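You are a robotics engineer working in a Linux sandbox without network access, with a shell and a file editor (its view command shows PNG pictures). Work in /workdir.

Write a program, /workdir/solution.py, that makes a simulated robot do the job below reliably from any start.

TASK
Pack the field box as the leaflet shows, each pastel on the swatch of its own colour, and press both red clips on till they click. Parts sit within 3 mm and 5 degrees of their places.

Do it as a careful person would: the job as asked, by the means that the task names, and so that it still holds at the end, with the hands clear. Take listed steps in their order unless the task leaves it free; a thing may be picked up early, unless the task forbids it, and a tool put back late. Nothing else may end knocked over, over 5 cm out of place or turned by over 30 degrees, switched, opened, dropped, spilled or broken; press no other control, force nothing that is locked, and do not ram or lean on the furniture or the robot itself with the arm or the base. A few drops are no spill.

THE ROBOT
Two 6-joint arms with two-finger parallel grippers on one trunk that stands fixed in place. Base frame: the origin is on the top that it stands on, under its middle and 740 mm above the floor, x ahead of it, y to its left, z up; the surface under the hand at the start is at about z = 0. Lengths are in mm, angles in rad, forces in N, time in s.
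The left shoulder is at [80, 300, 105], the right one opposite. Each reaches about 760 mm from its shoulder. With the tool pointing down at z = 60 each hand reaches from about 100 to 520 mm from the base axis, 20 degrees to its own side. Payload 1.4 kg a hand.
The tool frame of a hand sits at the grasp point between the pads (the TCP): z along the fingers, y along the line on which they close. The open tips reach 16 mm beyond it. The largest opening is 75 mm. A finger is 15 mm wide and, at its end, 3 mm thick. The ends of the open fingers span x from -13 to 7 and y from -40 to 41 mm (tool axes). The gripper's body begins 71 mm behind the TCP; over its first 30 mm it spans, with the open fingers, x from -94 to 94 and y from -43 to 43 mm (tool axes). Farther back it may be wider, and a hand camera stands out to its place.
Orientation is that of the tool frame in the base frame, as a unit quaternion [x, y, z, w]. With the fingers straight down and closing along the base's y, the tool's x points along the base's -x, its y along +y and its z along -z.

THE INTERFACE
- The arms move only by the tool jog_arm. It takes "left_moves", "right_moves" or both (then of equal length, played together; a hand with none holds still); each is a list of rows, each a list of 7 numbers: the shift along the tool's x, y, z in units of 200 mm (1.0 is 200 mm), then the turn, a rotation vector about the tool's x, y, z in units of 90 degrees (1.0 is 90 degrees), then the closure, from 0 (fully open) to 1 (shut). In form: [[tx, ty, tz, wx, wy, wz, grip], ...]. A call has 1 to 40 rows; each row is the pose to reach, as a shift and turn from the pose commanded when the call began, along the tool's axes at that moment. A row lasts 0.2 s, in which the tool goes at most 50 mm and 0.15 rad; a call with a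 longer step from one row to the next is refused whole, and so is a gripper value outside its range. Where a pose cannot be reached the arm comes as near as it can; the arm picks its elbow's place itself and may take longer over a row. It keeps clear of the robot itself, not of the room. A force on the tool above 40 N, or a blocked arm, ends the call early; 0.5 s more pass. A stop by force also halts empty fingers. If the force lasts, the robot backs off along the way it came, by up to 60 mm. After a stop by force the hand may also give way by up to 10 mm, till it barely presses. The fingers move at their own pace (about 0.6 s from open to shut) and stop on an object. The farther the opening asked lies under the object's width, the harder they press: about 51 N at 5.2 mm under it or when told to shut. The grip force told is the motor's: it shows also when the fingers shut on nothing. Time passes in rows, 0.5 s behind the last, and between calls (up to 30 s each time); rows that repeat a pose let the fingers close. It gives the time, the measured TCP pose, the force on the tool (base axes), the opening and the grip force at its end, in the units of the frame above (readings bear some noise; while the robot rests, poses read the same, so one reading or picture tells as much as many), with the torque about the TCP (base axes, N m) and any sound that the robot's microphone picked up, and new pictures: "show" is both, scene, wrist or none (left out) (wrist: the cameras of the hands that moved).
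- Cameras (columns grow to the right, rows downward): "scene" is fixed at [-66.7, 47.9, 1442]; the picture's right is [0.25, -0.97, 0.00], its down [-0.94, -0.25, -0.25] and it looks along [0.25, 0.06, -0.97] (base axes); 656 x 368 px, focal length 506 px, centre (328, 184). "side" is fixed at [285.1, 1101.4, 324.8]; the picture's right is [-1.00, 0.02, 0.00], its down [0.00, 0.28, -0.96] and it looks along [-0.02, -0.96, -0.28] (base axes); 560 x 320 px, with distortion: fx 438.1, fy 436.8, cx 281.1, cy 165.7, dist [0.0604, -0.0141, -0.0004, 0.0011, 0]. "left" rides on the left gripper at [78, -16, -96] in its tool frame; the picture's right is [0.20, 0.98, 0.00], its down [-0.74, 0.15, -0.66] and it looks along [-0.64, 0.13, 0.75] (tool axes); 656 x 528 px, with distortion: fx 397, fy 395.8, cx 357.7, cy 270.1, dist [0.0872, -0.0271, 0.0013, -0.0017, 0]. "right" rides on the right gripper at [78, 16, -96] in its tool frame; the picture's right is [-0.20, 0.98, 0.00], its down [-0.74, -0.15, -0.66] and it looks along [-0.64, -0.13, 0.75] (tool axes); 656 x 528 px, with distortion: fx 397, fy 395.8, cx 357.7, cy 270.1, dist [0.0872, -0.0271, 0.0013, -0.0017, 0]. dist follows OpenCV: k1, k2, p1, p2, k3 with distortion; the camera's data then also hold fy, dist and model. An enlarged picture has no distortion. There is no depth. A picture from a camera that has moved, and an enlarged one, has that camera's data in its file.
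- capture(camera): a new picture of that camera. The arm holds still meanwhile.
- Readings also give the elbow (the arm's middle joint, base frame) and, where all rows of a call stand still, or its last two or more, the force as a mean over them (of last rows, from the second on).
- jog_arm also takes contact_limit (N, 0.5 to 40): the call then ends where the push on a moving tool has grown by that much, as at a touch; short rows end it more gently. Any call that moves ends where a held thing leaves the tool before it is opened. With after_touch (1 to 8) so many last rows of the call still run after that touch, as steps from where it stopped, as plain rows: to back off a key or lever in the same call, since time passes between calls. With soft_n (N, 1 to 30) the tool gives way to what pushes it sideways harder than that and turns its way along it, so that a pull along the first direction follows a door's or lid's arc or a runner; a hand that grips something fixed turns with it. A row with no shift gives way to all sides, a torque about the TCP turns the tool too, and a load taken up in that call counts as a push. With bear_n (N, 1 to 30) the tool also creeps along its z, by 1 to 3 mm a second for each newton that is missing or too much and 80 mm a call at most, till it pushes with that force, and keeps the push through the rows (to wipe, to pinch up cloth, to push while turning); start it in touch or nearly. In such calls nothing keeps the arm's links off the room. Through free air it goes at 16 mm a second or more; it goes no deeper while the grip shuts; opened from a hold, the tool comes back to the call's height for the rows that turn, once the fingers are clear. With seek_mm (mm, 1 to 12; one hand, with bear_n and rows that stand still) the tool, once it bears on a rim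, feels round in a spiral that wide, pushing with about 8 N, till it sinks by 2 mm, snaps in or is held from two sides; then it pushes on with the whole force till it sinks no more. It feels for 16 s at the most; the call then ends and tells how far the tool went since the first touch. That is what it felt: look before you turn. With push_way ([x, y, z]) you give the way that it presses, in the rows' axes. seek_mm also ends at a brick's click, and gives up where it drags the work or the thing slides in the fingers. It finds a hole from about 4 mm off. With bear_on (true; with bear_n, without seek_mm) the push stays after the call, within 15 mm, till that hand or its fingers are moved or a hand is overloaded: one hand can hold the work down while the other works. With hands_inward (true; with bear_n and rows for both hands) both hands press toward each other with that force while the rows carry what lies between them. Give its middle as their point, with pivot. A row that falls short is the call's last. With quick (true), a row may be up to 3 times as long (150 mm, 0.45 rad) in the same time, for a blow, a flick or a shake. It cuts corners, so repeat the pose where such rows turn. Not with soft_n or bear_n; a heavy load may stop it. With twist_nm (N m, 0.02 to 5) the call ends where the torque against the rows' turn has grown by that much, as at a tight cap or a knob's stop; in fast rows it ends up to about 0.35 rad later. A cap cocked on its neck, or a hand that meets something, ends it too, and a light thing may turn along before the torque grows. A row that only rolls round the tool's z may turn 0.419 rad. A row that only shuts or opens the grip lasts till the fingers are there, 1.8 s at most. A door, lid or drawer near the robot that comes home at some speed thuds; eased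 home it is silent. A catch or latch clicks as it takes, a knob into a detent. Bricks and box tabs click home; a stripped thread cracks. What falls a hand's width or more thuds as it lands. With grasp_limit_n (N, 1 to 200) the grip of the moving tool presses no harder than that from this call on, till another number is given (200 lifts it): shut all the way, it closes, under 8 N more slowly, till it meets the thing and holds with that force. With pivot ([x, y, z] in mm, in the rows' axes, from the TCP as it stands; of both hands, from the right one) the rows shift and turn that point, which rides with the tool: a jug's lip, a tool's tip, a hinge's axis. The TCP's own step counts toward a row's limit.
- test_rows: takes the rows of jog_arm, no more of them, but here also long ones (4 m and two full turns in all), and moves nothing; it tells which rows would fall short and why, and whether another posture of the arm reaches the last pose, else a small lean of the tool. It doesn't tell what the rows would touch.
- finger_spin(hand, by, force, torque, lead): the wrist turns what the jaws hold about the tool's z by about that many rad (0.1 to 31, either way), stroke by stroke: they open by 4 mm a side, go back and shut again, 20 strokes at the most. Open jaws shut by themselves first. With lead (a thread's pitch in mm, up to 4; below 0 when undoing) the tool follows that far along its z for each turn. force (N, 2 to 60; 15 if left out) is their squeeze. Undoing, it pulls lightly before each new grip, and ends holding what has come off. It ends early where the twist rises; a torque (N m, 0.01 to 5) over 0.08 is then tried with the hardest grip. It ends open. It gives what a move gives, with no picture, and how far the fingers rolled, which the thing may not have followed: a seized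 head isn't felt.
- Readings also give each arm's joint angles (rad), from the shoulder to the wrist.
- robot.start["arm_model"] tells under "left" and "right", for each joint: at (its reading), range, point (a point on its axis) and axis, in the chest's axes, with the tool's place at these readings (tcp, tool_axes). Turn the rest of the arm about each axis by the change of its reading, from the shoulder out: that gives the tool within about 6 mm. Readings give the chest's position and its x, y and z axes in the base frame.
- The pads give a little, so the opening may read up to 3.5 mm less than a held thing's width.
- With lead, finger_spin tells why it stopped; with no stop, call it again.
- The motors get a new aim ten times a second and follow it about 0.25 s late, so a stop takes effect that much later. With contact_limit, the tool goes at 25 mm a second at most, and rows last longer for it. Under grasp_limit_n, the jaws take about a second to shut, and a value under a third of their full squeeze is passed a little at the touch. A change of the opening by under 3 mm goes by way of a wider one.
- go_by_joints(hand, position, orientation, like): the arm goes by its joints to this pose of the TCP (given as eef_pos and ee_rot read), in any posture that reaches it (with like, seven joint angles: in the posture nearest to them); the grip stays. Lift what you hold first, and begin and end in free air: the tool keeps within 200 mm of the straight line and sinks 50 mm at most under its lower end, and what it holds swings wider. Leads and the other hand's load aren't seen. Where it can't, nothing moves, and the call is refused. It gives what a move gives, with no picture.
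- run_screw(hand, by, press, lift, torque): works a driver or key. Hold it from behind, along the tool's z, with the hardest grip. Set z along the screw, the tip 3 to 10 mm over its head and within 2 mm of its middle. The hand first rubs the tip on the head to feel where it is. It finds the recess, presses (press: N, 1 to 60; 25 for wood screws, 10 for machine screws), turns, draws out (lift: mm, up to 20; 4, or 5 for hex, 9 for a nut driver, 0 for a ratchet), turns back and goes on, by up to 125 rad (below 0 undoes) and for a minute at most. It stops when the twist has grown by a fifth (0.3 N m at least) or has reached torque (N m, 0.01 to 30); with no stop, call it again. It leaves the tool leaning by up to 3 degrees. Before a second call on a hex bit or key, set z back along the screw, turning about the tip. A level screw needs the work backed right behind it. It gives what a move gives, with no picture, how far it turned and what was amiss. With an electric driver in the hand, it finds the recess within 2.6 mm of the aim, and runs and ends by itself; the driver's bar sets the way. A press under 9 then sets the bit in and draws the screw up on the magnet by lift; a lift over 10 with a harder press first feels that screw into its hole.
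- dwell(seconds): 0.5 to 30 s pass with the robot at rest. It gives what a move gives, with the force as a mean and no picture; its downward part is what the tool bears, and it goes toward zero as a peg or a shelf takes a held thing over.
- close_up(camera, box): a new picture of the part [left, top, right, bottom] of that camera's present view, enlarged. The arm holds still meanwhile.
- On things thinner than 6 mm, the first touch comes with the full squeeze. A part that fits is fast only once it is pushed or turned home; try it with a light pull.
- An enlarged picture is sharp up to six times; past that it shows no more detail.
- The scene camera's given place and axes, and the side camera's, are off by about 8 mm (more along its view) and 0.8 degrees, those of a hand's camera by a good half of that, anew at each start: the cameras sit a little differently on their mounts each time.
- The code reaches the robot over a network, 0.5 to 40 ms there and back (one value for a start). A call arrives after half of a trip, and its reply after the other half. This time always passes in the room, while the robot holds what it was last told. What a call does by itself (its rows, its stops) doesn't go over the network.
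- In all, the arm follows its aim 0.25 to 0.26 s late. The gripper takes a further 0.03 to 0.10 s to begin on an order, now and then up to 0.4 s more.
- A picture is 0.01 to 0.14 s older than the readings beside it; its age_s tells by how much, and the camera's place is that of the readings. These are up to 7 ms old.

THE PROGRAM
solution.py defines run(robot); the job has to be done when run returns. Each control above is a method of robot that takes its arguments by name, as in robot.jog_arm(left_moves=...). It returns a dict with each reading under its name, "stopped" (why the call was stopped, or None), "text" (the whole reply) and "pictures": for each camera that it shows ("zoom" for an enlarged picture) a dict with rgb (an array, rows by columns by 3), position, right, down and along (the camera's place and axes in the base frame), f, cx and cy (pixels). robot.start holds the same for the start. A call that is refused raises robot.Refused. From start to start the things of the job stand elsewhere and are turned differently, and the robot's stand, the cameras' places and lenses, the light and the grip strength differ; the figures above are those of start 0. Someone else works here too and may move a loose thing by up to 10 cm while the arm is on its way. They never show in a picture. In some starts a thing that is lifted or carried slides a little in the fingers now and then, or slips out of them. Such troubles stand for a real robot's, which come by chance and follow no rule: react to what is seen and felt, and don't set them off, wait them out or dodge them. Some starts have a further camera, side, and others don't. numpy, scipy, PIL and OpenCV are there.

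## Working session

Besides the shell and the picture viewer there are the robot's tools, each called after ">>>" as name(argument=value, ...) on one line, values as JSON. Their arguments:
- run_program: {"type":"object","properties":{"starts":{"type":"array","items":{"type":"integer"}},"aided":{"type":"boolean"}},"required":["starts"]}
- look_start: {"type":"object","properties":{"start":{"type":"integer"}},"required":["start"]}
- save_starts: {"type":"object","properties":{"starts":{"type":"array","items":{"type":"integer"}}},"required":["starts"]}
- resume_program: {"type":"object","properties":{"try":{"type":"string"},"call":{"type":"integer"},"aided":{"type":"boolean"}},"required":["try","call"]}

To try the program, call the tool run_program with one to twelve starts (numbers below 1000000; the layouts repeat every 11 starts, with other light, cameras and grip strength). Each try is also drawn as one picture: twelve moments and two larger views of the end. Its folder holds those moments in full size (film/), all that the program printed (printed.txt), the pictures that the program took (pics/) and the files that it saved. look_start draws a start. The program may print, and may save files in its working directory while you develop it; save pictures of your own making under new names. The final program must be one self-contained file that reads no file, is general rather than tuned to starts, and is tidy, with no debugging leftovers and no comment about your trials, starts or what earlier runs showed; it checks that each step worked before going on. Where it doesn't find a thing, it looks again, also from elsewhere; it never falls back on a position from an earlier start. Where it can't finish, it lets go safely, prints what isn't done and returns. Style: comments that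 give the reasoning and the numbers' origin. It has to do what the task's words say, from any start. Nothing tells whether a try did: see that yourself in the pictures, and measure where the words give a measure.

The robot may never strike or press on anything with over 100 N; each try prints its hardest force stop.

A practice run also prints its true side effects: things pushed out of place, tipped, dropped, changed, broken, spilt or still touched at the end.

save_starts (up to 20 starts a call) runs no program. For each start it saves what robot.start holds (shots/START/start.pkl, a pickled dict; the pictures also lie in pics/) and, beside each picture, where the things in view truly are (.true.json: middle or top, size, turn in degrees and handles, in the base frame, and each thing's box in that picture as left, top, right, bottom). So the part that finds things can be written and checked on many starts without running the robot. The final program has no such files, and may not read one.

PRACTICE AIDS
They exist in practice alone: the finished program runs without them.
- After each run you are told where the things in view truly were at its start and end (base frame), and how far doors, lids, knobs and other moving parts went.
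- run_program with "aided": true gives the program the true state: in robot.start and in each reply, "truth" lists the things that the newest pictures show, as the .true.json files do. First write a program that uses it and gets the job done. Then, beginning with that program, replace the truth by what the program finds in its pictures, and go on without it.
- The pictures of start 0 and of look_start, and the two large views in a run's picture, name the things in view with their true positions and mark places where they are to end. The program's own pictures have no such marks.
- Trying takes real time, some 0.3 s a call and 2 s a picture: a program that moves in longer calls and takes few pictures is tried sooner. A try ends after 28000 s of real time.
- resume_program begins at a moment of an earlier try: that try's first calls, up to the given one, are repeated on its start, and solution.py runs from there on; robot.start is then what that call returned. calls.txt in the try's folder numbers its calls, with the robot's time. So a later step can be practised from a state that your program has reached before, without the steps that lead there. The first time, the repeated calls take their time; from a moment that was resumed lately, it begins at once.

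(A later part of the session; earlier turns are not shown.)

View /workdir/v/r.png

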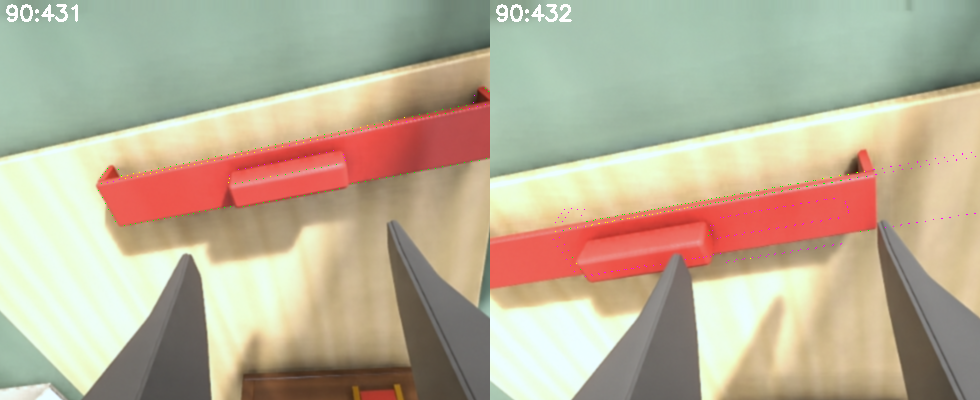

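```bash
cd /workdir; ls; wc -l src/*; cat build.sh; cat src/h_work.py
```

```text
__pycache__
build.sh
dev
env.sh
mont.py
pics
runs
shots
solution.py
src
start0
v
    86 src/a_geom.py
   165 src/b_kit.py
   254 src/c_fit.py
   323 src/d_find.py
   308 src/e_arm.py
   159 src/f_plan.py
   167 src/g_job.py
   485 src/h_work.py
  1947 total
#!/bin/bash
# build.sh [python line]  -> dev build ; build.sh final -> clean build
cd /workdir
if [ "$1" = final ]; then cat src/*.py > solution.py; else (cat src/*.py dev/hook.py; echo "$1") > solution.py; fi
python3 -m py_compile solution.py && wc -l solution.py
# ---------------------------------------------------------------- handling the parts

def stray(part, T, seat):
    """How far a part at T is from a seat: its corners' greatest sideways and upward miss."""
    points = corners(part.blocks)[0, ::2]
    miss = apply(inv(seat) @ T, points) - points
    return np.linalg.norm(miss[:, :2], axis=1).max(), miss[:, 2].max()


def apparent(view, part, T, seat):
    """The same miss for its top corners, across the line of sight, which a picture tells best."""
    top = corners(part.blocks)[0, 1::2]
    sight, miss = unit(apply(seat, top) - view.T[:3, 3]), apply(T, top) - apply(seat, top)
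    return np.linalg.norm(np.cross(miss, sight), axis=1).max()


def way_in(part, end):
    """A part's poses on its way into the box, in its seat's frame.

    Covers and clips go straight down their chamfers. The places of dividers and pastels have
    none at their ends and are only some 2 mm longer than they, which is the way that the camera
    judges worst. So one end goes in first, short of its wall, slides up to that, and then the
    other end comes down. A step is that end's shift and height, and the slant in degrees.
    """
    if part.kind == 'pastel':
        steps = ([(-2, 11, 5)] + [(-4, height, 10) for height in (11, 9, 7.5, 6, 4.5, 2, 0)]
                 + [(shift, 0, 10) for shift in (-1, 2, 4)] + [(4, 0, angle) for angle in (8, 6, 4, 2)]
                 + [(shift, -1, 0) for shift in (4, 2, 0)])
    elif part.kind == 'divider':    # its grooves are 4 mm deep, so it cannot stay as far short
        steps = ([(-1, 36, 2.5)] + [(-1.5, height, 5) for height in (36, 34.5, 33, 31.5, 30, 28.5, 27, 25)]
                 + [(shift, 25, 5) for shift in (0.5, 2, 3)] + [(3, 25, angle) for angle in (4, 3, 2, 1, 0)]
                 + [(max(height - 13, 0) / 4, height, 0) for height in range(23, -2, -3)])
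    else:
        steps = [(0, height, 0) for height in (*(part.entry + np.linspace(3, -5, 7)), *range(part.entry - 5, 0, -4), -1)]
    tip = np.array([end * part.hold[3], 0, 0])
    return [pose(tip + [end * shift, 0, height]) @ turn(y=end * angle) @ pose(-tip) for shift, height, angle in steps]


class Job(Survey):
    """The map stays as the scene camera gives it, since that keeps neighbours true to each
    other. What a hand sees differs from it by that arm's errors and steers only that hand."""

    def __init__(self, robot):
        super().__init__(robot)
        self.setbacks = 0       # how many there have been in a row
        self.presses = {}       # for each clip on the box: which arm pressed it, and from where

    def make_way(self, arm):
        """Park the other arm, and cruise 20 mm over the highest thing; cloths reach 50 mm."""
        top = max([apply(T, corners(blocks))[..., 2].max() for T, blocks in self.things()] + [50])
        for other in self.arms:
            other.cruise = top + 20
            if other is not arm and other.aim[0] * other.side < 0.8:
                other.rest()

    def spot(self, view, part):
        """Search a hand's whole picture for a part, on the ground and at three levels in the box."""
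        middle = view.on_level(view.centre * [1, 0.7], 0)[:2]
        plan = Overhead([view], middle - 240, middle + 240)
        taken = [p.T if p.T is not None else self.box @ p.seat for p in self.parts if p.T is not None or p.packed]
        rivals = [p.mark[6:9] for p in self.parts if p.kind == part.kind and p.T is None and not p.packed]
        best = 0.7, None
        for ground in (BOARD_TOP / 2, *(self.box[2, 3] + np.array([SWATCH + 4, SWATCH + 17, RIM]))):
            for _, T in plan.rectangles(part.mark, 25, ground):
                colour, mottle = paint(view, apply(T, top_points(part)))
                inside = (abs(apply(inv(self.box), T[:3, 3])[:2]) < (150, 90)).all()
                if (mottle > 2 or inside != (ground > BOARD_TOP) or likeness(colour, part.mark[6:9]) < 0.5
                        or colour_distance(colour, part.mark[6:9]) > colour_distance(colour, np.array(rivals)).min()):
                    continue
                fit = fit_blocks([view], part.blocks, T, spread(2, 2, 5, 6, 6, 3))
                if (fit.support > best[0] and fit.count > 30 and fit.T[2, 3] > ground - 10
                        and all(np.linalg.norm(gap(other, fit.T)[:3]) > 12 for other in taken)):
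                    best = fit.support, fit.T
        return best[1]

    def hunt(self, part):
        """Look for a part that the scene camera does not show with the hands' cameras, first
        where it was lost. Each look takes in some 300 by 200 mm."""
        start = self.box[:2, 3] if part.last is None else part.last
        places = [start, *sorted(grid([110, 290, 470], np.arange(-340, 641, 196)), key=lambda p: np.linalg.norm(p - start))]
        for place in places:
            arm = min(self.arms, key=lambda a: abs(np.linalg.norm(place - a.base[:2]) - 350) - 40 * a.side)
            self.make_way(arm)
            arm.open_to(75)
            out = place - arm.base[:2]
            T = pose((*(arm.base[:2] + unit(out) * np.linalg.norm(out).clip(200, 450)), 130))
            arm.travel(self.lookout(arm, T, np.degrees(np.arctan2(out[1], out[0])) + np.array([0, 45, -45])), look=True)
            view = arm.view()
            for T, blocks in self.things(box=BOX):
                view.hide(T @ pose((0, 0, -3)), corners(blocks))
            part.T = self.spot(view, part)
            if part.T is not None:
                return
        raise Setback(f'the {part.name} is nowhere to be seen')

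    def sight(self, arm, part, guess, doubt):
        """A loose part's pose by the hand's picture; None where it shows too poorly."""
        view = arm.view()
        for T, blocks in self.things(part, BOX):
            if np.linalg.norm(T[:3, 3] - part.T[:3, 3]) < 250:
                view.hide(guess @ inv(part.T) @ T, corners(blocks))
        if view.sees(apply(guess, top_points(part))).mean() < 0.35:
            return None
        fit = fit_blocks([view], part.blocks, guess, spread(doubt, doubt, 2, 1.5, 1.5, 1.5))
        if fit.support < 0.6:
            tilt = 0.75 * doubt
            wider = fit_blocks([view], part.blocks, guess, spread(2.5 * doubt, 2.5 * doubt, doubt, tilt, tilt, 3.75))
            fit = max(fit, wider, key=lambda f: f.support - 0.1 * (f is wider))
        if fit.support > 0.45:
            return fit.T
        if fit.support < 0.2 or doubt > 3:      # from close by, the hand's shadow dims the edges
            part.T, part.last = None, part.T[:2, 3]
            part.absent.append(part.last)
            raise Setback(f'the {part.name} is not where it was')
        return None

    def choose(self, part):
        """The cheapest way to take a part that the robot agrees to, with 3 mm to spare for the
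        hand's own measure, and more where that kind of grasp has failed."""
        for arm, grasp in itertools.islice(self.options(part, self.arms), 150):
            self.make_way(arm)
            arm.open_to(grasp.opening)
            if arm.reaches(part.T @ grasp.reach, 3 + part.shunned.get((arm, grasp.side), 0)):
                return arm, grasp
        raise Setback(f'no arm gets at the {part.name}')

    def approach(self, arm, part, grasp):
        """Bring the hand high over a part, and tell where the part is by its picture."""
        arm.travel(arm.lifted(arm.near(part.T @ grasp.reach)), look=True)
        T = self.sight(arm, part, part.T, 5)
        if T is None:       # it lies behind a wall, so look along that
            arm.travel(self.lookout(arm, part.T, [grasp.side + 90, grasp.side - 90]), look=True)
            T = self.sight(arm, part, part.T, 5)
        return part.T if T is None else T

    def close_in(self, arm, part, grasp, T):
        """Look again from just above the part, and bring the fingers round it."""
        rise = pose((0, 0, part.hold[5] - part.tip + 7))
        for _ in range(3):
            arm.travel(arm.near(rise @ T @ grasp.reach), look=True)
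            before, T = T, self.sight(arm, part, T, 2.5)
            T = before if T is None else T
            if np.linalg.norm(gap(before, T)[:3]) < 5:
                break
        above = arm.near(rise @ T @ grasp.reach)
        arm.go([above] + arm.line(T @ grasp.reach, 10, above), settle=True)
        return T

    def pick(self, part):
        """Take a part and tell which arm has it. A kind of grasp that fails is used less readily."""
        for _ in range(2):
            arm, grasp = self.choose(part)
            key = arm, grasp.side
            part.shunned[key] = part.shunned.get(key, 0) + 4
            T = self.approach(arm, part, grasp)
            if stray(part, T, part.T)[0] < 15:      # more than the arm's error: it has been moved
                break
            part.T = T
        T = self.close_in(arm, part, grasp, T)
        arm.grip(part.force)
        arm.clicked = False
        if not -3 < arm.opening - grasp.width < 2:
            raise Setback(f'the fingers missed the {part.name}')
        part.shunned.clear()
        pull = 0
        if self.pinned(part):       # lifting would overturn the box, so draw it out lengthwise
            pull = 35 * np.sign(part.T[:3, 0] @ (part.T[:3, 3] - apply(self.box, self.over_box(part)).mean(0)))
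        # The pads square the part up in three ways; in the others it keeps the hand's miss.
        arm.taken = arm.held = nudge(gap(arm.tool(), T @ grasp.reach) * [1, 0, 1, 0, 1, 0]) @ grasp.held
        arm.part, arm.width, part.origin, part.T = part, grasp.width, part.T @ pose((pull, 0, 0)), None
        if pull:
            arm.go(arm.line(T @ pose((pull, 0, 0)) @ grasp.reach, 2.5))
        return arm

    def see_load(self, arm, view):
        """Find how the part sits in the fingers. Along the pads it is off by up to 2 mm and
        2 degrees from how it was taken. That it has slid farther is believed only if the picture
        shows it clearly, which a dark pastel between dark fingers seldom does."""
        blocks, tool = arm.part.blocks, arm.tool()
        across = abs(arm.held[1, :2]) > 0.7

        def fit_within(slack, swing=0, drop=0):
            doubt = spread(*np.where(across, 0.5, slack), slack, *np.where(across, slack, 1), 1)
            guess = tool @ pose((0, 0, drop)) @ turn(y=swing) @ arm.taken
            return fit_blocks([view], blocks, guess, doubt, normal=across.argmax())
        fit = fit_within(2)
        if fit.support < 0.9:       # a divider is seen so nearly end on that it needs more starts
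            starts = grid([2], [-9, 9], [0, 5]) if arm.part.kind == 'divider' else []
            slid = max((fit_within(*start) for start in [[5], *starts]), key=lambda f: f.support)
            if slid.support > min(max(fit.support + 0.1, 0.8), fit.support + 0.35):
                fit, arm.taken = slid, inv(tool) @ slid.T
        if fit.support < 0.2:
            raise Setback(f'the {arm.part.name} is not in the fingers as it should be')
        if fit.support > 0.5:
            arm.held = inv(tool) @ fit.T
        view.hide(tool @ arm.held, corners(blocks))

    def see_box(self, arm, view, doubt):
        """Packed dividers and covers have little play, so they serve as marks too. The box's
        height and tilt are measured only where much of it is in view, and else kept."""
        marks, others = np.vstack([BOX, self.contents(KINDS[::2])]), self.contents(KINDS[1::2])
        guess, slack = levelled(arm.box, self.box), spread(doubt, doubt, 2, 0.2, 0.2, doubt / 3)
        fit = fit_blocks([view], marks, guess, slack, others)
        if fit.support < 0.7:       # the search may have been led off by a shadow's edge
            fit = max(fit, fit_blocks([view], marks, guess, slack, others, start=guess, reach=2), key=lambda f: f.support)
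        if fit.count > 350 and fit.support < (0.85 if doubt > 2 else 0.7):
            free = [fit_blocks([view], marks, guess @ pose((0, 0, rise)), spread(doubt + 1, doubt + 1, 4, 2, 2, 1.5), others)
                    for rise in (-4, 0, 4)]
            fit = max(fit, *free, key=lambda f: f.support - 0.04 * (f in free))
        # Covers leave no colours to go by; after two setbacks the box has just been found twice.
        checked = self.setbacks < 2 and not any(p.packed for p in self.parts if p.kind == 'cover')
        if fit.support < 0.5 or (checked and pocket_off(view, fit.T, self.box_in_colour())):
            raise Setback('the box is not where it was')
        arm.box = fit.T
        if fit.count > 500 and fit.support > 0.72:
            self.box = self.box @ nudge(gap(self.box, levelled(self.box, fit.T)) / 2)

    def see_both(self, arm, doubt=2):
        view = arm.view()
        self.see_load(arm, view)
        self.see_box(arm, view, doubt)

    def let_go(self, arm):
        arm.open_to(arm.width + 8)
        arm.grip()
        arm.part = None
        arm.rise()

    def set_down(self, arm):
        part = arm.part
        self.make_way(arm)
        T = self.free_spot(arm, self.arms)
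        arm.travel(arm.lifted(arm.near(T @ inv(arm.held))), look=True)
        try:
            self.see_load(arm, arm.view())
        except Setback:
            pass        # the arm is soft enough to set it down however it hangs
        path = arm.line(pose((0, 0, -4)) @ T @ inv(arm.held), 12)
        arm.drive(path + path[-1:] * 2)
        part.T = T
        part.regrips += 1
        self.let_go(arm)

    def abandon(self, arm):
        """As a last resort, lower the load where it is till it rests on something, and let go."""
        points = apply(arm.tool() @ arm.held, corners(arm.part.blocks)).reshape(-1, 3)
        sink = next((s for s in range(0, 400, 4) if self.room(points - [0, 0, s]) < 0), np.inf)
        path = arm.line(pose((0, 0, -min(sink, points[:, 2].min()))) @ arm.tool(), 12)
        arm.drive(path + path[-1:] * 2)
        self.let_go(arm)

    def lower(self, arm, seat):
        """Line the part up just over its opening, lower it, and tell whether it went in.

        The aims swing by a little more than the joints' friction meanwhile, so that the box can
        guide it. After a miss they shift by a little more than the play, to one side and then to
        the other: for a pastel across, for the others, whose sides have chamfers, along the view."""
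        part = arm.part
        for _ in range(4):
            goal = arm.box @ seat @ pose((0, 0, part.entry + 4)) @ inv(arm.held)
            arm.go(arm.line(goal, 15), look=True)
            self.see_both(arm)
            if stray(part, goal @ arm.held, arm.box @ seat)[0] < 1:
                break
        shift = (0, -1.3, 1.3)[part.misses % 3]
        hand = inv(arm.held) @ pose((0, shift, 0) if part.kind == 'pastel' else (shift, 0, 0))
        ends = [np.sign(arm.held[0, 0])] if part.kind == 'divider' else [1, -1]     # the end in view
        ways = [[arm.box @ seat @ T @ hand for T in way_in(part, end)] for end in ends]
        way = min(ways, key=lambda way: self.hand_cost(arm, way[len(way) // 2], arm.width, part))
        path = [arm.near(T) + 1.2 * arm.FRICTION * (-1) ** k for k, T in enumerate(way)]
        arm.drive(path + [arm.near(arm.box @ seat @ pose((0, 0, -1.5)) @ inv(arm.held))] * 2, look=True)
        if arm.clicked:
            return True
        if part.kind != 'divider':      # its groove hides its end; on the rim it holds the hand 10 mm up
            self.see_both(arm)
        aside, above = stray(part, arm.tool() @ arm.held, arm.box @ seat)
        return aside < 8 and above < min(part.entry - 2.5, 7.5)     # else an end may be on the rim

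    def press(self, arm):
        """Press a clip on with the open fingertips, beside its handle. Fingers that grip it may
        pull it loose again, which takes only some 8 N. The arm gives 0.75 N for each mm that its
        aim lies too deep: about 12, 16 and 22 N here."""
        arm.open_to(arm.width + 8)
        arm.grip()
        rest = arm.tool(arm.aim)
        for depth in (16, 22, 30):
            path = arm.line(pose((0, 0, -depth)) @ rest, 3)
            arm.drive(path + path[-1:] * 2)
            if arm.clicked:
                break
        arm.go(arm.line(rest, 8))

    def fastened(self):
        return sum(arm.clicks for arm in self.arms)

    def fasten(self):
        """Press the clips anew if the sounds tell that one is loose; they do not tell which."""
        clips = [part for part in self.presses if part.packed]
        for part in clips:
            if self.fastened() < len(clips):
                arm, aim = self.presses[part]
                self.make_way(arm)
                arm.open_to(75)
                arm.travel(aim, settle=True)
                arm.clicked, arm.width = False, 2 * part.hold[3]
                self.press(arm)
                arm.rise()
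        if self.fastened() < len(clips):
            raise Setback('a clip has not clicked')

    def inspect(self, arm, part, seat):
        """Look at a part in the box from its side, where a raised end shows best."""
        arm.open_to(75)
        arm.travel(self.lookout(arm, arm.box @ seat, [90, -90]), look=True)
        view, others = arm.view(), moved(np.vstack([BOX, self.contents()]), inv(seat))
        bare = arm.view()
        bare.hide(arm.box @ seat, corners(part.blocks))
        self.see_box(arm, bare, 3)
        seat = arm.box @ seat
        snug = fit_blocks([view], part.blocks, seat, spread(0.7, 0.5, 1, 1, 0.5, 0.5), others, start=seat, reach=2)
        loose = fit_blocks([view], part.blocks, seat, spread(2, 1.5, 4, 3, 3.5, 1.5), others, normal=1)
        fit = loose if loose.support > snug.support + 0.1 else snug
        limit = 2.4 if self.setbacks < 2 else 3     # the task allows 3 mm; at first, less the camera's error
        if fit.support < 0.45 or apparent(view, part, fit.T, seat) > limit:
            part.T = self.box @ inv(arm.box) @ (fit.T if fit.support > 0.45 else seat)
            part.misses += 1
            raise Setback(f'the {part.name} does not sit right')

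    def insert(self, arm, seat):
        """Bring the held part to its seat, let go and look whether it sits there."""
        part = arm.part
        arm.travel(arm.lifted(arm.near(arm.box @ seat @ pose((0, 0, part.entry + 4)) @ inv(arm.held))), look=True)
        self.see_both(arm, 5)
        for _ in range(3):
            if self.seating(arm, part, arm.held, arm.width)[0] > 25:
                return      # it has turned in the fingers
            if self.lower(arm, seat):
                break
            part.misses += 1
        else:
            return
        part.T = self.box @ seat
        if part.kind == 'clip':
            self.presses[part] = arm, arm.aim
            self.press(arm)
        # Until it has been looked at, it may stand on the rim.
        arm.cruise = max(arm.cruise, self.box[2, 3] + RIM + part.blocks[:, 5].max() + 8)
        self.let_go(arm)
        if not arm.clicked:
            self.inspect(arm, part, seat)
        part.T, part.packed = None, True

    def holder(self, part):
        return next((arm for arm in self.arms if arm.part is part), None)

    def empty_hands(self, but=None):
        for arm in self.arms:
            if arm.part not in (None, but):
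                self.set_down(arm)

    def locate(self, part):
        self.empty_hands(but=part)
        if part.T is None and not self.holder(part):
            self.hunt(part)

    def pack(self, part):
        """Pack a part, by way of a free spot where it must change hands or grips."""
        for _ in range(3):
            self.locate(part)
            arm = self.holder(part) or self.pick(part)
            self.make_way(arm)
            cost, seat = self.seating(arm, part, arm.held, arm.width)
            if cost < 3 * REGRIP:
                self.insert(arm, seat)
            if part.packed:
                return
            self.set_down(arm)
        raise Setback(f'no grip on the {part.name} serves to pack it')

    def secure(self, part):
        """Make sure that a part is found and that the box does not rest on it."""
        self.locate(part)
        if self.pinned(part):
            self.pick(part)
            self.box = levelled(self.box, pose((0, 0, BOARD_TOP)))
            self.empty_hands()
            self.survey()

    def free_hand(self, arm):
        """After a setback: find out what a closed hand has, and open it unless that is a free part."""
        part, arm.part = arm.part, None
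        arm.grip()
        if part and arm.clicked and part.kind == 'clip':    # lifting it would lift the box
            part.T, part.packed = None, True
            self.presses.setdefault(part, (arm, arm.aim))
        elif part and arm.closure == 1 and arm.holding():
            if arm.reply[arm.name + '_contact_force'][2] > -3.5:    # a part alone reads 2 N at most
                arm.part = part
                return
            part.T = self.box @ part.seat       # the box hangs on it, so put both down again
            sink = (arm.tool() @ arm.held)[2, 3] - part.T[2, 3]
            arm.drive(arm.line(pose((0, 0, -sink)) @ arm.tool(), 4))
        elif part:
            part.last = arm.tool()[:2, 3]
        arm.width = arm.opening
        self.let_go(arm)

    def recover(self, thorough):
        """Get the hands clear, then look at everything anew. A part that is still held stays so
        at first, as the box may have been moved onto a spot that was free."""
        for arm in self.arms:
            if arm.balks:
                arm.edge_away()
            if arm.part or arm.closure == 1:
                self.free_hand(arm)
        for arm in self.arms:
            if arm.part:
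                arm.rest()
                try:
                    self.follow_box(self.photograph(self.box[:2, 3] - 320, self.box[:2, 3] + 320))
                finally:
                    if thorough:
                        self.set_down(arm)
        if self.plan is not None and not any(arm.part for arm in self.arms):
            self.survey(wide=thorough)

    def insist(self, tries, step, *arguments):
        """Try a step so many times and tell whether it worked. After a setback nothing is tried
        until the scene has been taken in again. A picture with nothing to fit in it may also
        upset the arithmetic, which counts as a setback."""
        for _ in range(tries):
            try:
                if self.setbacks:
                    self.recover(thorough=self.setbacks > 1)
                step(*arguments)
                self.setbacks = 0
                return True
            except (Setback, self.robot.Refused, ValueError, TypeError, IndexError, cv2.error) as trouble:
                print('Setback:', trouble)
                self.setbacks += 1
        return False

    def prepare(self):
        for arm in self.arms:
            arm.sync()
        self.calibrate()
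        self.survey()

    def work(self):
        """Follow the leaflet. No step begins before the one before it is complete."""
        ready = self.insist(3, self.prepare)
        if ready:
            propped = any(self.pinned(part) for part in self.parts)
            for part in self.parts:
                self.insist(2, self.secure, part)
            if propped:                 # now that it lies level, the box is a better gauge for the arms
                ready = self.insist(3, self.prepare)
        for kind in KINDS if ready else []:
            if kind in KINDS[2:]:       # the pastels have left room to set things down
                self.insist(2, self.survey)
            parts = [p for p in self.parts if p.kind == kind]
            for part in parts * 2:
                if self.setbacks < 12:  # else three parts in a row have failed
                    self.insist(4, lambda: part.packed or self.pack(part))
            if not all(p.packed for p in parts):
                break
        self.insist(3, self.empty_hands)
        for arm in self.arms:
            if arm.part:
                self.setbacks = 0       # recovering may be just what fails
                self.insist(1, self.abandon, arm)
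        self.insist(2, self.fasten)
        for arm in self.arms:
            self.insist(2, arm.rest)
        left = [p.name for p in self.parts if not p.packed]
        if left:
            print('Not packed:', ', '.join(left))
        elif self.fastened() < len(self.presses):
            print('All is packed, but a clip has not clicked.')
        else:
            print('All is packed, and both clips have clicked.')


def run(robot):
    Job(robot).work()
```

```bash
cd /workdir; cat src/e_arm.py src/g_job.py
```

```text
# ---------------------------------------------------------------- the arms
# Joints are counted alike for both arms: swing about the base's z, three pitch joints, the
# wrist's sideways tilt and its roll. The lengths and ranges are those of the robot's arm_model.

UPPER, FORE, WRIST, HAND = 264, (245, 0, 60), 74, (-44, 0, -166.3)
LOWEST = np.array([-2.55, -1.5, 0.07, -1.5, -1.5, -2.03])
HIGHEST = np.array([2.55, 2.02, 3.02, 1.515, 1.5, 2.03])
FOLDED = [-0.57, 2.02, 1.45, 0]     # the middle joints for a hand midway between shoulder and trunk
# What the robot keeps its hands away from, as test_rows tells: the trunk's column and foot,
# and each shoulder with its plate.
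COLUMN = np.array([block(31, 31, (0, 700), FOAM)])
ROBOT = np.array([*COLUMN, block(77, 77, (0, 39), FOAM)]
                 + [block((60 - x, 60 + x), (s * (300 - y), s * (300 + y)), (0, z), FOAM)
                    for x, y, z in ((72, 56, 160), (44, 135, 62)) for s in (-1, 1)])


def forward(base, q):
    """The tool's pose at these joint angles."""
    T = pose(base, rot([0, 0, q[0]])) @ pose((20, 0, 0), rot([0, q[1], 0]))
    T = T @ pose((0, 0, UPPER), rot([0, q[2] - np.pi / 2, 0])) @ pose(FORE, rot([0, q[3] - np.pi / 2, 0]))
    return T @ pose((0, 0, -WRIST), rot([q[4], 0, 0]) @ rot([0, 0, q[5]])) @ pose(HAND) @ DOWN


def inverse(base, T):
    """The joint angles for a tool pose, elbow up and whatever their ranges; None if too far."""
    wrist = T @ DOWN @ pose(-np.array(HAND))
    x, y, z = wrist[:3, 3] - base
    swing = np.arctan2(y, x)
    M = rot([0, 0, -swing]) @ wrist[:3, :3]
    pitch = np.arctan2(M[0, 2], M[2, 2])
    out, up = np.hypot(x, y) - 20 + WRIST * np.sin(pitch), z + WRIST * np.cos(pitch)
    fore, span = np.linalg.norm(FORE), np.hypot(out, up)
    bend = (UPPER ** 2 + fore ** 2 - span ** 2) / (2 * UPPER * fore)
    if abs(bend) > 0.92:        # a straighter elbow gains 10 mm of reach and loses the aim
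        return None
    shoulder = np.arctan2(out, up) - np.arccos((UPPER ** 2 + span ** 2 - fore ** 2) / (2 * UPPER * span))
    elbow = np.pi - np.arccos(bend) + np.arctan2(FORE[2], FORE[0])
    return np.array([swing, shoulder, elbow, pitch - shoulder - elbow + np.pi,
                     np.arcsin(np.clip(-M[1, 2], -1, 1)), np.arctan2(M[1, 0], M[1, 1])])


def between(A, B, step):
    """Poses on the straight way from A to B, B included, at most `step` mm or 0.1 rad apart."""
    d = gap(A, B)
    count = int(max(np.linalg.norm(d[:3]) / step, np.linalg.norm(d[3:]) / 0.1)) + 1
    return [A @ nudge(d * k / count) for k in range(1, count + 1)]


def finger_edges(view, T, opening):
    """The outline of both fingers, for the tool at T."""
    eye = apply(inv(T), view.T[:3, 3])
    points, along, outward = [], [], []
    for side in (-1, 1):
        outline, middle = finger(FINGER, side, opening), finger((-3, 3, -8), side, opening)
        for a, b in [*zip(outline[:2], outline[1:3]), *zip(outline[4:], outline[5:])]:
            count = int(np.linalg.norm(b - a) / 1.5)
            for p in np.linspace(a, b, count + 2)[1:-1]:
                normal = unit(np.cross(b - a, eye - p))
                points.append(p)
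                along.append(unit(b - a))
                outward.append(normal * np.sign(normal @ (p - middle)))
    inner = np.tile(np.array(FINGER_GREY, float), (len(points), 1))
    return Edges(view, T, np.array(points), np.array(along), np.array(outward), inner, inner * np.nan)


class Arm:
    """One arm with its hand and camera. Poses given and returned are true ones, as far as the
    calibration knows: the true joint angles are the readings plus `offsets`."""

    # Friction stops each joint about this much short of its aim. Aims that swing to both sides
    # by a little more leave it on the mark instead. The signs keep the swing mostly level.
    FRICTION = np.array([0.004, 0.008, -0.008, 0.005, 0.004, 0.005])

    def __init__(self, robot, name):
        self.robot, self.name = robot, name
        self.side = 1 if name == 'left' else -1
        self.base = np.array([60, 300 * self.side, 105.0])
        self.offsets, self.gain = np.zeros(6), np.ones(3)
        self.clicked = False            # whether the clip that it last took has snapped and stayed on
        self.clicks = 0                 # all snaps heard while it moved, less the pops
        self.take(robot.start)
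        self.aim = self.read.copy()     # the readings last asked for
        self.sag = np.zeros(6)          # what has to be added to an aim for the arm to get there
        self.sent = None                # the angles last commanded, while they are known
        self.balks = 0                  # how often in a row the robot has balked at its own body
        self.closure = 0.0
        self.cruise = 100               # how high the hand and its load keep while getting about
        self.part, self.width = None, 0         # what it holds, and how wide that is
        self.taken, self.held = None, None      # its pose in the tool when taken, and at present
        self.box = None                 # where the box is by this arm's own measure
        self.mount = inv(forward(self.base, self.read)) @ camera_pose(robot.start['pictures'][name])

    def take(self, reply):
        q = reply[self.name + '_joint angles']
        self.read = np.array([-self.side * q[0], q[1], q[3], q[4],
                              self.side * (q[5] - np.pi / 2), self.side * q[6]])
        self.opening = reply[self.name + '_grip_width']
        self.reply = reply
        snaps, pops = (str(reply.get('heard')).count(sound) for sound in ('snap', 'pop'))
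        self.clicked = (self.clicked or snaps > 0) and not pops     # a clip pops as it comes loose
        self.clicks += snaps - pops

    def tool(self, read=None):
        return forward(self.base, (self.read if read is None else read) + self.offsets)

    def body(self, q, opening):
        """Points on the hand, and on the wrist's motor, which stands out and does not roll."""
        return np.vstack([apply(self.tool(q), hand_points(opening)),
                          apply(self.tool(np.r_[q[:5], 0]), grid([-145, -110], [-35, 0, 35], [-110, -175]))])

    def view(self):
        """The picture that came with the last reply."""
        view = View.of(self.reply['pictures'][self.name], self.tool() @ self.mount, self.gain)
        view.hide(self.tool(), hand_solids(self.opening))
        return view

    def joints(self, T, slack=0.0):
        """The readings that put the tool at T, or None where it cannot go."""
        q = inverse(self.base, T)
        if q is None:
            return None
        q -= self.offsets
        slack = slack * np.array([1, 1, 1, 0.3, 1, 1])
        return q if (q > LOWEST + slack).all() and (q < HIGHEST - slack).all() else None

    def near(self, T):
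        """The readings for T, with the fingers leaning outward as far as need be: the last pitch
        joint ends its range when a hand that points down is high or far out."""
        axis = unit(np.cross(T[:3, 3] - self.base, [0, 0, 1]))
        for angle in np.radians(np.arange(0, 60, 0.5)):
            q = inverse(self.base, pose(T[:3, 3], rot(axis * angle) @ T[:3, :3]))
            if q is not None and q[3] - self.offsets[3] < HIGHEST[3]:
                return (q - self.offsets).clip(LOWEST, HIGHEST)
        raise Setback(f'the {self.name} arm does not reach that far')

    def lifted(self, q):
        """These readings, raised till the hand and its load are at cruising height."""
        points = hand_points(40)
        if self.part:
            points = np.vstack([points, *apply(self.held, corners(self.part.blocks))])
        T = self.tool(q)
        for _ in range(4):
            low = self.cruise - apply(self.tool(q), points)[:, 2].min()
            if low > 2:
                T = pose((0, 0, low)) @ T
                q = self.near(T)
        return q

    def short_steps(self, a, b):
        step = gap(forward(self.base, a), forward(self.base, b))
        if np.linalg.norm(step[:3]) < 47 and np.linalg.norm(step[3:]) < 0.14:
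            return [b]
        return self.short_steps(a, (a + b) / 2) + self.short_steps((a + b) / 2, b)

    def rows(self, aims):
        start, rows, last = forward(self.base, self.sent), [], np.zeros(3)
        for q in aims:
            shift, spin = np.split(gap(start, forward(self.base, q)), 2)
            # Past half a turn the rotation vector must go on growing, not flip over.
            last = min(spin, spin - 2 * np.pi * unit(spin), key=lambda r: np.linalg.norm(r - last))
            rows.append([*map(float, shift / 200), *map(float, last * 2 / np.pi), float(self.closure)])
        return {self.name + '_moves': rows}

    def sync(self):
        """Rows count from the pose last commanded, which is not told at the start or after a
        stop. So command one outright: the present one."""
        self.aim, self.sent = self.read.copy(), (self.read + self.sag).clip(LOWEST, HIGHEST)
        T = forward(self.base, self.sent)
        try:
            self.take(self.robot.go_by_joints(hand=self.name, position=T[:3, 3].tolist(),
                                              orientation=Rotation.from_matrix(T[:3, :3]).as_quat().tolist()))
        except self.robot.Refused:
            pass        # the command then lies within some mm of it, which settling takes up

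    def send(self, aims, **options):
        self.take(self.robot.jog_arm(**self.rows(aims), **options))
        stopped, balked = self.reply['stopped'], 'out of reach' in self.reply['text']
        if stopped or balked:
            self.balks += balked
            self.sync()
            raise Setback(f'the {self.name} arm was stopped: {stopped or "out of reach"}')
        self.sent = aims[-1]
        if self.part and not self.holding():
            raise Setback(f'the {self.part.name} has left the fingers')

    def holding(self):
        """Whether the part is between the fingers; the pads give by up to 3.5 mm."""
        return self.opening > self.width - 4.5

    def drive(self, path, look=False):
        """Go through these readings."""
        aims = [self.sent]
        for q in path:
            aims += self.short_steps(aims[-1], (q + self.sag).clip(LOWEST - 0.01, HIGHEST + 0.01))
        for k in range(1, len(aims), 26):       # a call's turn stays under half a turn
            self.send(aims[k:k + 26], show='wrist' if look and k + 26 >= len(aims) else 'none')
        self.aim = path[-1]

    def go(self, path, settle=False, look=False):
        """Drive through free air. To settle, as for a picture, is to end in the middle of the
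        joints' play; what is then missing from the aim is sag."""
        goal, settle = path[-1], settle or look
        if settle:
            path = path + [goal + self.FRICTION * k for k in (1.5, -1.4, 1.2, -1, 0.7, -0.4, 0)]
        self.drive(path + [goal], look)
        if np.linalg.norm(gap(self.tool(), self.tool(goal))[:3]) > 25:
            self.sync()
            raise Setback(f'the {self.name} arm fell short of its aim')
        if settle:
            self.sag = (self.sag + 0.8 * (goal - self.read)).clip(-0.03, 0.03)

    def line(self, T, step=25, start=None):
        return [self.near(P) for P in between(self.tool(self.aim if start is None else start), T, step)]

    def way_out(self, q):
        """From these readings up to cruising height, then back to where a swing meets neither
        the leaflets (beyond 400 mm) nor the trunk (more than 50 degrees inward)."""
        T, top = self.tool(q), self.tool(self.lifted(q))
        path = [q] + self.line(pose(top[:3, 3], T[:3, :3]), start=q)
        back = (self.base - T[:3, 3]) * [1, 1, 0]
        back *= max(1 - 400 / np.linalg.norm(back), 0)
        path += self.line(pose(back) @ top, 40, start=path[-1]) if back.any() else []
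        q, safe = path[-1], -0.87 * self.side
        if q[0] * self.side < -0.87:
            # The robot's own check lets the wrist brush the column, so pass that folded up.
            rooms = [block_gap(self.body(np.r_[swing, q[1:]], 75), np.eye(4), COLUMN)
                     for swing in np.linspace(q[0], safe, 12)]
            if min(rooms) < min(rooms[0] - 3, 15):
                path.append(np.r_[q[0], FOLDED, q[5]])
            path.append(np.r_[safe, path[-1][1:]])
        return path

    def way_to(self, goal):
        """A path of readings that stays at cruising height between its ends."""
        shift = self.tool(goal)[:3, 3] - self.tool(self.aim)[:3, 3]
        if np.linalg.norm(shift[:2]) < 25 and abs(goal - self.aim)[[0, 4, 5]].max() < 0.3:
            return self.line(self.tool(goal))
        out, down = self.way_out(self.aim), self.way_out(goal)[::-1]
        count = int((abs(down[0] - out[-1]) / [0.09, 0.09, 0.09, 0.09, 0.12, 0.12]).max()) + 1
        return out[1:] + [self.lifted(q) for q in np.linspace(out[-1], down[0], count + 1)[1:-1]] + down

    def agrees(self, path, ends=()):
        """Ask the robot whether it gets through these readings without meeting itself."""
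        path = path[::-(len(path) // 34 + 1)][::-1] + list(ends)        # 40 rows at the most
        rows = self.rows([(q + self.sag).clip(LOWEST, HIGHEST) for q in path])
        return 'fall short' not in self.robot.test_rows(**rows)['text']

    def reaches(self, T, margin):
        """Whether it gets to T, and so many mm beside it."""
        beside = [self.near(pose(margin * shift) @ T) for shift in np.vstack([np.eye(3), -np.eye(3)])]
        return self.agrees(self.way_to(self.lifted(self.near(T))), beside)

    def edge_away(self):
        """After the robot has balked, take the least level step that clears the way out; a
        longer one each time it balks again. Toward the own shoulder is away from the trunk."""
        T = self.tool(self.aim)
        inward = unit((self.base - T[:3, 3]) * [1, 1, 0])
        steps = grid([8, 16, 32][min(self.balks // 2, 2):], [0, 45, -45, 90, -90, 135, -135, 180])
        for length, angle in [(0, 0)] * (self.balks == 1) + list(steps):
            q = self.near(pose(length * turn(z=angle)[:3, :3] @ inward) @ T)
            if self.agrees(self.way_out(q)):
                return self.go([q])

    def travel(self, goal, **options):
        self.go(self.way_to(goal), **options)
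        self.balks = 0

    def rest(self, swing=0.95):
        """Swing outward by this angle, clear of the other arm and of the scene camera's view."""
        goal = self.lifted(np.array([swing * self.side, 0.25, 1.35, 1.45, 0, 0]))
        if abs(goal - self.aim)[:3].max() > 0.2:
            self.travel(goal)

    def rise(self):
        """Go straight up to cruising height."""
        self.go(self.line(pose(self.tool(self.lifted(self.aim))[:3, 3], self.tool(self.aim)[:3, :3])))

    def open_to(self, width):
        self.closure = max(1 - width / 75, 0)

    def grip(self, force=None):
        """Work the fingers alone: shut them with this force, or else bring them to `closure`.
        Only a row that leaves the tool where it is waits for them."""
        options = {}
        if force:
            self.closure, options = 1.0, {'grasp_limit_n': force}
        for count in range(4):
            before = self.opening
            self.send([self.sent], **options)
            if count and abs(self.opening - before) < 1:
                break

    def fit_mount(self, pictures):
        """Find where the camera sits on the hand, from the fingers' outline in pictures taken
        with the hand open. The mount is off mostly along the view, so start at three depths."""
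        views = [View.of(p, np.eye(4)) for p in pictures]
        guess, doubt = inv(self.mount), spread(5, 4, 5, 0.5, 0.5, 0.5)

        def edges(view, T):
            return finger_edges(view, T, 75)
        fits = [Fit([v], edges, pose((0, 0, depth)) @ guess, doubt, reach=6)
                for v in views[:2] for depth in (-10, 0, 10)]
        fit = Fit(views, edges, guess, doubt, start=max(fits, key=lambda f: f.support).T, reach=1.5)
        if fit.support > 0.5:
            self.mount = inv(fit.T)
        return fit.support > 0.5


# ---------------------------------------------------------------- taking stock

class Survey(Scene):
    """Keeps the scene up to date with the scene camera, and the arms true to it."""

    def __init__(self, robot):
        super().__init__()
        self.robot, self.arms = robot, [Arm(robot, 'left'), Arm(robot, 'right')]
        self.fix = np.eye(4)        # corrects the scene camera's given pose

    def photograph(self, low, high, enlarged=True):
        """A plan of a region, from close-ups that have about the plan's own resolution."""
        picture = self.robot.capture(camera='scene')['pictures']['scene']
        whole = View.of(picture, self.fix @ camera_pose(picture))
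        points = grid(*np.linspace(low, high, 30).T, [Plan.LEVEL])
        reach = np.min([np.linalg.norm(points - arm.base, axis=1) for arm in self.arms], 0)
        pixels = whole.project(points[whole.sees(points) & (reach < 620)])
        full = np.array(whole.valid.shape[::-1])
        size = full * min(Plan.PIXEL * whole.focal[0] / whole.T[2, 3], 1)
        first, span = pixels.min(0), np.ptp(pixels, axis=0)
        count, views = np.ceil(span / (size - 6)), [whole]
        for index in grid(*map(np.arange, count)) if enlarged else []:
            corner = (first + span * (index + 0.5) / count - size / 2).clip(0, full - size)
            if ((pixels > corner) & (pixels < corner + size)).all(1).sum() > 3:
                reply = self.robot.close_up(camera='scene', box=[int(v) for v in (*corner, *(corner + size))])
                views.append(View.of(reply['pictures']['zoom'], whole.T))
        return Plan(views, low, high)

    def find_box(self, plan):
        """From straight above the box's height and tilt hardly show, so they stay as a hand has
        measured them unless others fit clearly better."""
        blocks = np.vstack([BOX, self.contents()])
        guesses = [T for _, T in plan.rectangles(np.array(block(144, 84, (0, RIM), WALNUT)), 5)]
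        if self.box is not None:    # its ends look alike, and nobody turns it by a quarter turn
            guesses = [T @ turn(z=180 * (T[:3, 0] @ self.box[:3, 0] < 0)) for T in guesses]
        fit = max((fit_blocks([plan], blocks, T, spread(3, 3, 4, 2, 2, 1), reach=5) for T in guesses),
                  key=lambda f: f.support)
        for T in [] if self.box is None else [self.box, levelled(fit.T, self.box)]:
            level = fit_blocks([plan], blocks, T, spread(3, 3, 0.2, 0.1, 0.1, 1))
            if level.support > max(fit.support - 0.1, 0.5):
                fit = level
                break
        if fit.support < 0.5:
            raise Setback('the box is not in sight')
        self.box = fit.T

    def read_swatches(self):
        """Turn the box's frame the leaflet's way round, and seat each pastel on its swatch.
        Where the colours leave a doubt of under two deviations, the leaflet decides."""
        pastels = [p for p in self.parts if p.kind == 'pastel']
        seen = np.array(swatch_colours(self.plan, self.box))
        costs = colour_distance(seen[:, None], np.array([swatch_colour(p) for p in pastels]))
        if np.trace(costs[::-1]) < np.trace(costs):
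            self.box, costs = self.box @ turn(z=180), costs[::-1]
        order = linear_sum_assignment(costs - 2 * np.eye(len(pastels)))[1]
        first = self.parts.index(pastels[0])
        for k, (x, y) in enumerate(POCKETS):
            self.parts[first + k] = pastels[order[k]]
            pastels[order[k]].seat = pose((x, y, SWATCH))

    def follow_box(self, plan):
        """Find the box anew, and with it whatever lies loose in it."""
        riders, before = [p for p in self.parts if self.in_box(p)], self.box
        self.find_box(plan)
        for part in riders:
            part.T = self.box @ inv(before) @ part.T
        for arm in self.arms:
            arm.box = self.box

    def survey(self, kinds=('cover', 'clip', 'divider', 'pastel'), wide=False):
        """Swing the arms out of view and find the box and the loose parts, big ones first so
        that their handles are not taken for pastels. The kit lies mostly to the left."""
        self.arms[0].rest(2.3)
        self.arms[1].rest()
        if self.box is None or wide:
            self.find_box(self.photograph((-20, -800), (740, 800), enlarged=False))
        middle, half = (0, 920) if wide else (self.box[1, 3] * 0.5 + 100, 640)
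        self.plan = self.photograph((-160 if wide else -20, middle - half), (740, middle + half))
        self.follow_box(self.plan)
        if kinds:
            self.plan.rule_out(self.box, BOX_HULL)
        for kind in kinds:
            parts = [p for p in self.parts if p.kind == kind and not p.packed and not self.in_box(p)]
            for part, T in zip(parts, sightings(self.plan, parts) if parts else []):
                if T is not None:       # else a hand will look where it was last seen
                    part.T = T
                    self.plan.rule_out(T, part.blocks)
        self.racks = self.racks or [p.T for p in self.parts if p.kind == 'divider' and p.T is not None]
        self.plan.map_clutter()

    def viewpoints(self, arm, count):
        """Readings from which this hand sees much of the box, as unlike each other as can be.
        The arm is not calibrated yet and may be 30 mm off, so they keep 45 mm clear."""
        points = apply(self.box, grid(np.linspace(-140, 140, 9), np.linspace(-80, 80, 5), [FOAM_TOP]))
        options = []
        for x, y, z, yaw, lean, tilt in grid(np.arange(-160, 161, 80), np.arange(-240, 241, 80), [115, 150],
                                             [-60, -30, 0, 30, 60], [0, -20], [-12, 0, 12]):
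            place = np.r_[self.box[:2, 3] + [x, y], z]
            out = place - arm.base
            T = pose(place) @ turn(z=np.degrees(np.arctan2(out[1], out[0]))) @ turn(x=tilt, y=lean) @ turn(z=yaw) @ DOWN
            q = arm.joints(T, 0.1)
            if q is not None and np.hypot(*out[:2]) > 150:
                p = apply(inv(T @ arm.mount), points)       # the fingers fill the picture's lower half
                seen = (abs(p[:, 0]) < 0.7 * p[:, 2]) & (abs(p[:, 1] / p[:, 2] + 0.3) < 0.35) & (p[:, 2] > 0)
                options.append((seen.mean(), q))
        most = max((share for share, _ in options), default=0)
        options = [q for share, q in sorted(options, key=lambda o: -o[0]) if share > 0.6 * most
                   and self.room(arm.body(q, 75)[::3]) > 45]
        chosen = options[:1]
        while len(chosen) < min(count, len(options)):
            chosen.append(max(options, key=lambda q: np.linalg.norm((q - chosen) * [2, 3, 3, 2, 2, 0.7], axis=1).min()))
        return chosen[:1] + sorted(chosen[1:], key=lambda q: q[5])

    def solve_offsets(self, sights, guess, doubt):
        """The joints' offsets and the box's pose that explain all (arm, readings, box in the
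        camera's frame). Play and sag leave some 2 mm and 0.4 degrees unexplained."""
        def misfit(x):
            box = guess @ nudge(x[12:])
            for arm, offsets in zip(self.arms, x[:12].reshape(2, 6)):
                arm.offsets = offsets
            return np.concatenate([x[:12] / 0.04, x[12:] / doubt] + [
                gap(box, arm.tool(q) @ arm.mount @ seen) / spread(2, 2, 2, 0.4, 0.4, 0.4) for arm, q, seen in sights])
        x = least_squares(misfit, np.zeros(18), x_scale=np.r_[[0.01] * 12, 3, 3, 3, [0.01] * 3], loss='soft_l1', f_scale=2).x
        misfit(x)
        self.box = guess @ nudge(x[12:])

    def calibrate(self):
        """Let both hands look at the box from several postures. That gives each joint's offset,
        each camera's mount and exposure, and the error in the scene camera's pose."""
        self.survey(kinds=())
        self.read_swatches()
        before, sights, doubt = self.box, [], spread(20, 20, 8, 2, 2, 1.5)
        for arm, count in zip(self.arms, (5, 4)):
            pictures, gains = [self.robot.start['pictures'][arm.name]], []
            arm.open_to(75)
            for q in self.viewpoints(arm, count):
                arm.travel(q, look=True)
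                pictures.append(arm.reply['pictures'][arm.name])
                view = arm.view()
                T = match_box(view, self.box, self.box_in_colour(), spread(25, 25, 15, 3, 3, 3) / (2 if gains else 1))
                view = View.of(pictures[-1], view.T, camera_gain(view, T))
                view.hide(arm.tool(), hand_solids(75))
                fit = fit_blocks([view], BOX, T, spread(2, 2, 5, 2, 2, 1), reach=5)
                if fit.support > 0.6:
                    gains.append(camera_gain(view, fit.T))
                    sights.append((arm, arm.read, inv(view.T) @ fit.T))
                    self.solve_offsets(sights, before, doubt)
            if len(gains) < 2 or not arm.fit_mount(pictures):
                raise Setback(f'the {arm.name} hand does not see the box or its own fingers')
            arm.gain = np.median(gains, 0)
            arm.rest()
        self.solve_offsets(sights, before, doubt)
        if self.box[2, 2] > np.cos(np.radians(2.5)):    # so nothing is under it: it lies on the board
            lying, doubt = pose((0, 0, BOARD_TOP)), spread(20, 20, 0.7, 0.1, 0.1, 1.5)
        else:                                           # its lowest corner is on the board or the table
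            low = apply(self.box, corners(BOX)[0])[:, 2].min()
            lying, doubt = pose((0, 0, BOARD_TOP / 2 - low)) @ self.box, spread(20, 20, 2, 1, 1, 1.5)
        self.solve_offsets(sights, levelled(before, lying), doubt)
        true, self.box = self.box, before
        self.find_box(self.photograph(before[:2, 3] - 280, before[:2, 3] + 280))
        if np.linalg.norm(self.box[:2, 3] - before[:2, 3]) > 5:
            raise Setback('the box was moved meanwhile')
        middle = (0, 0, FOAM_TOP)
        change = pose(apply(true, middle)) @ turn(z=heading(true) - heading(before)) @ pose(-apply(before, middle))
        self.fix, self.box = change @ self.fix, true
```

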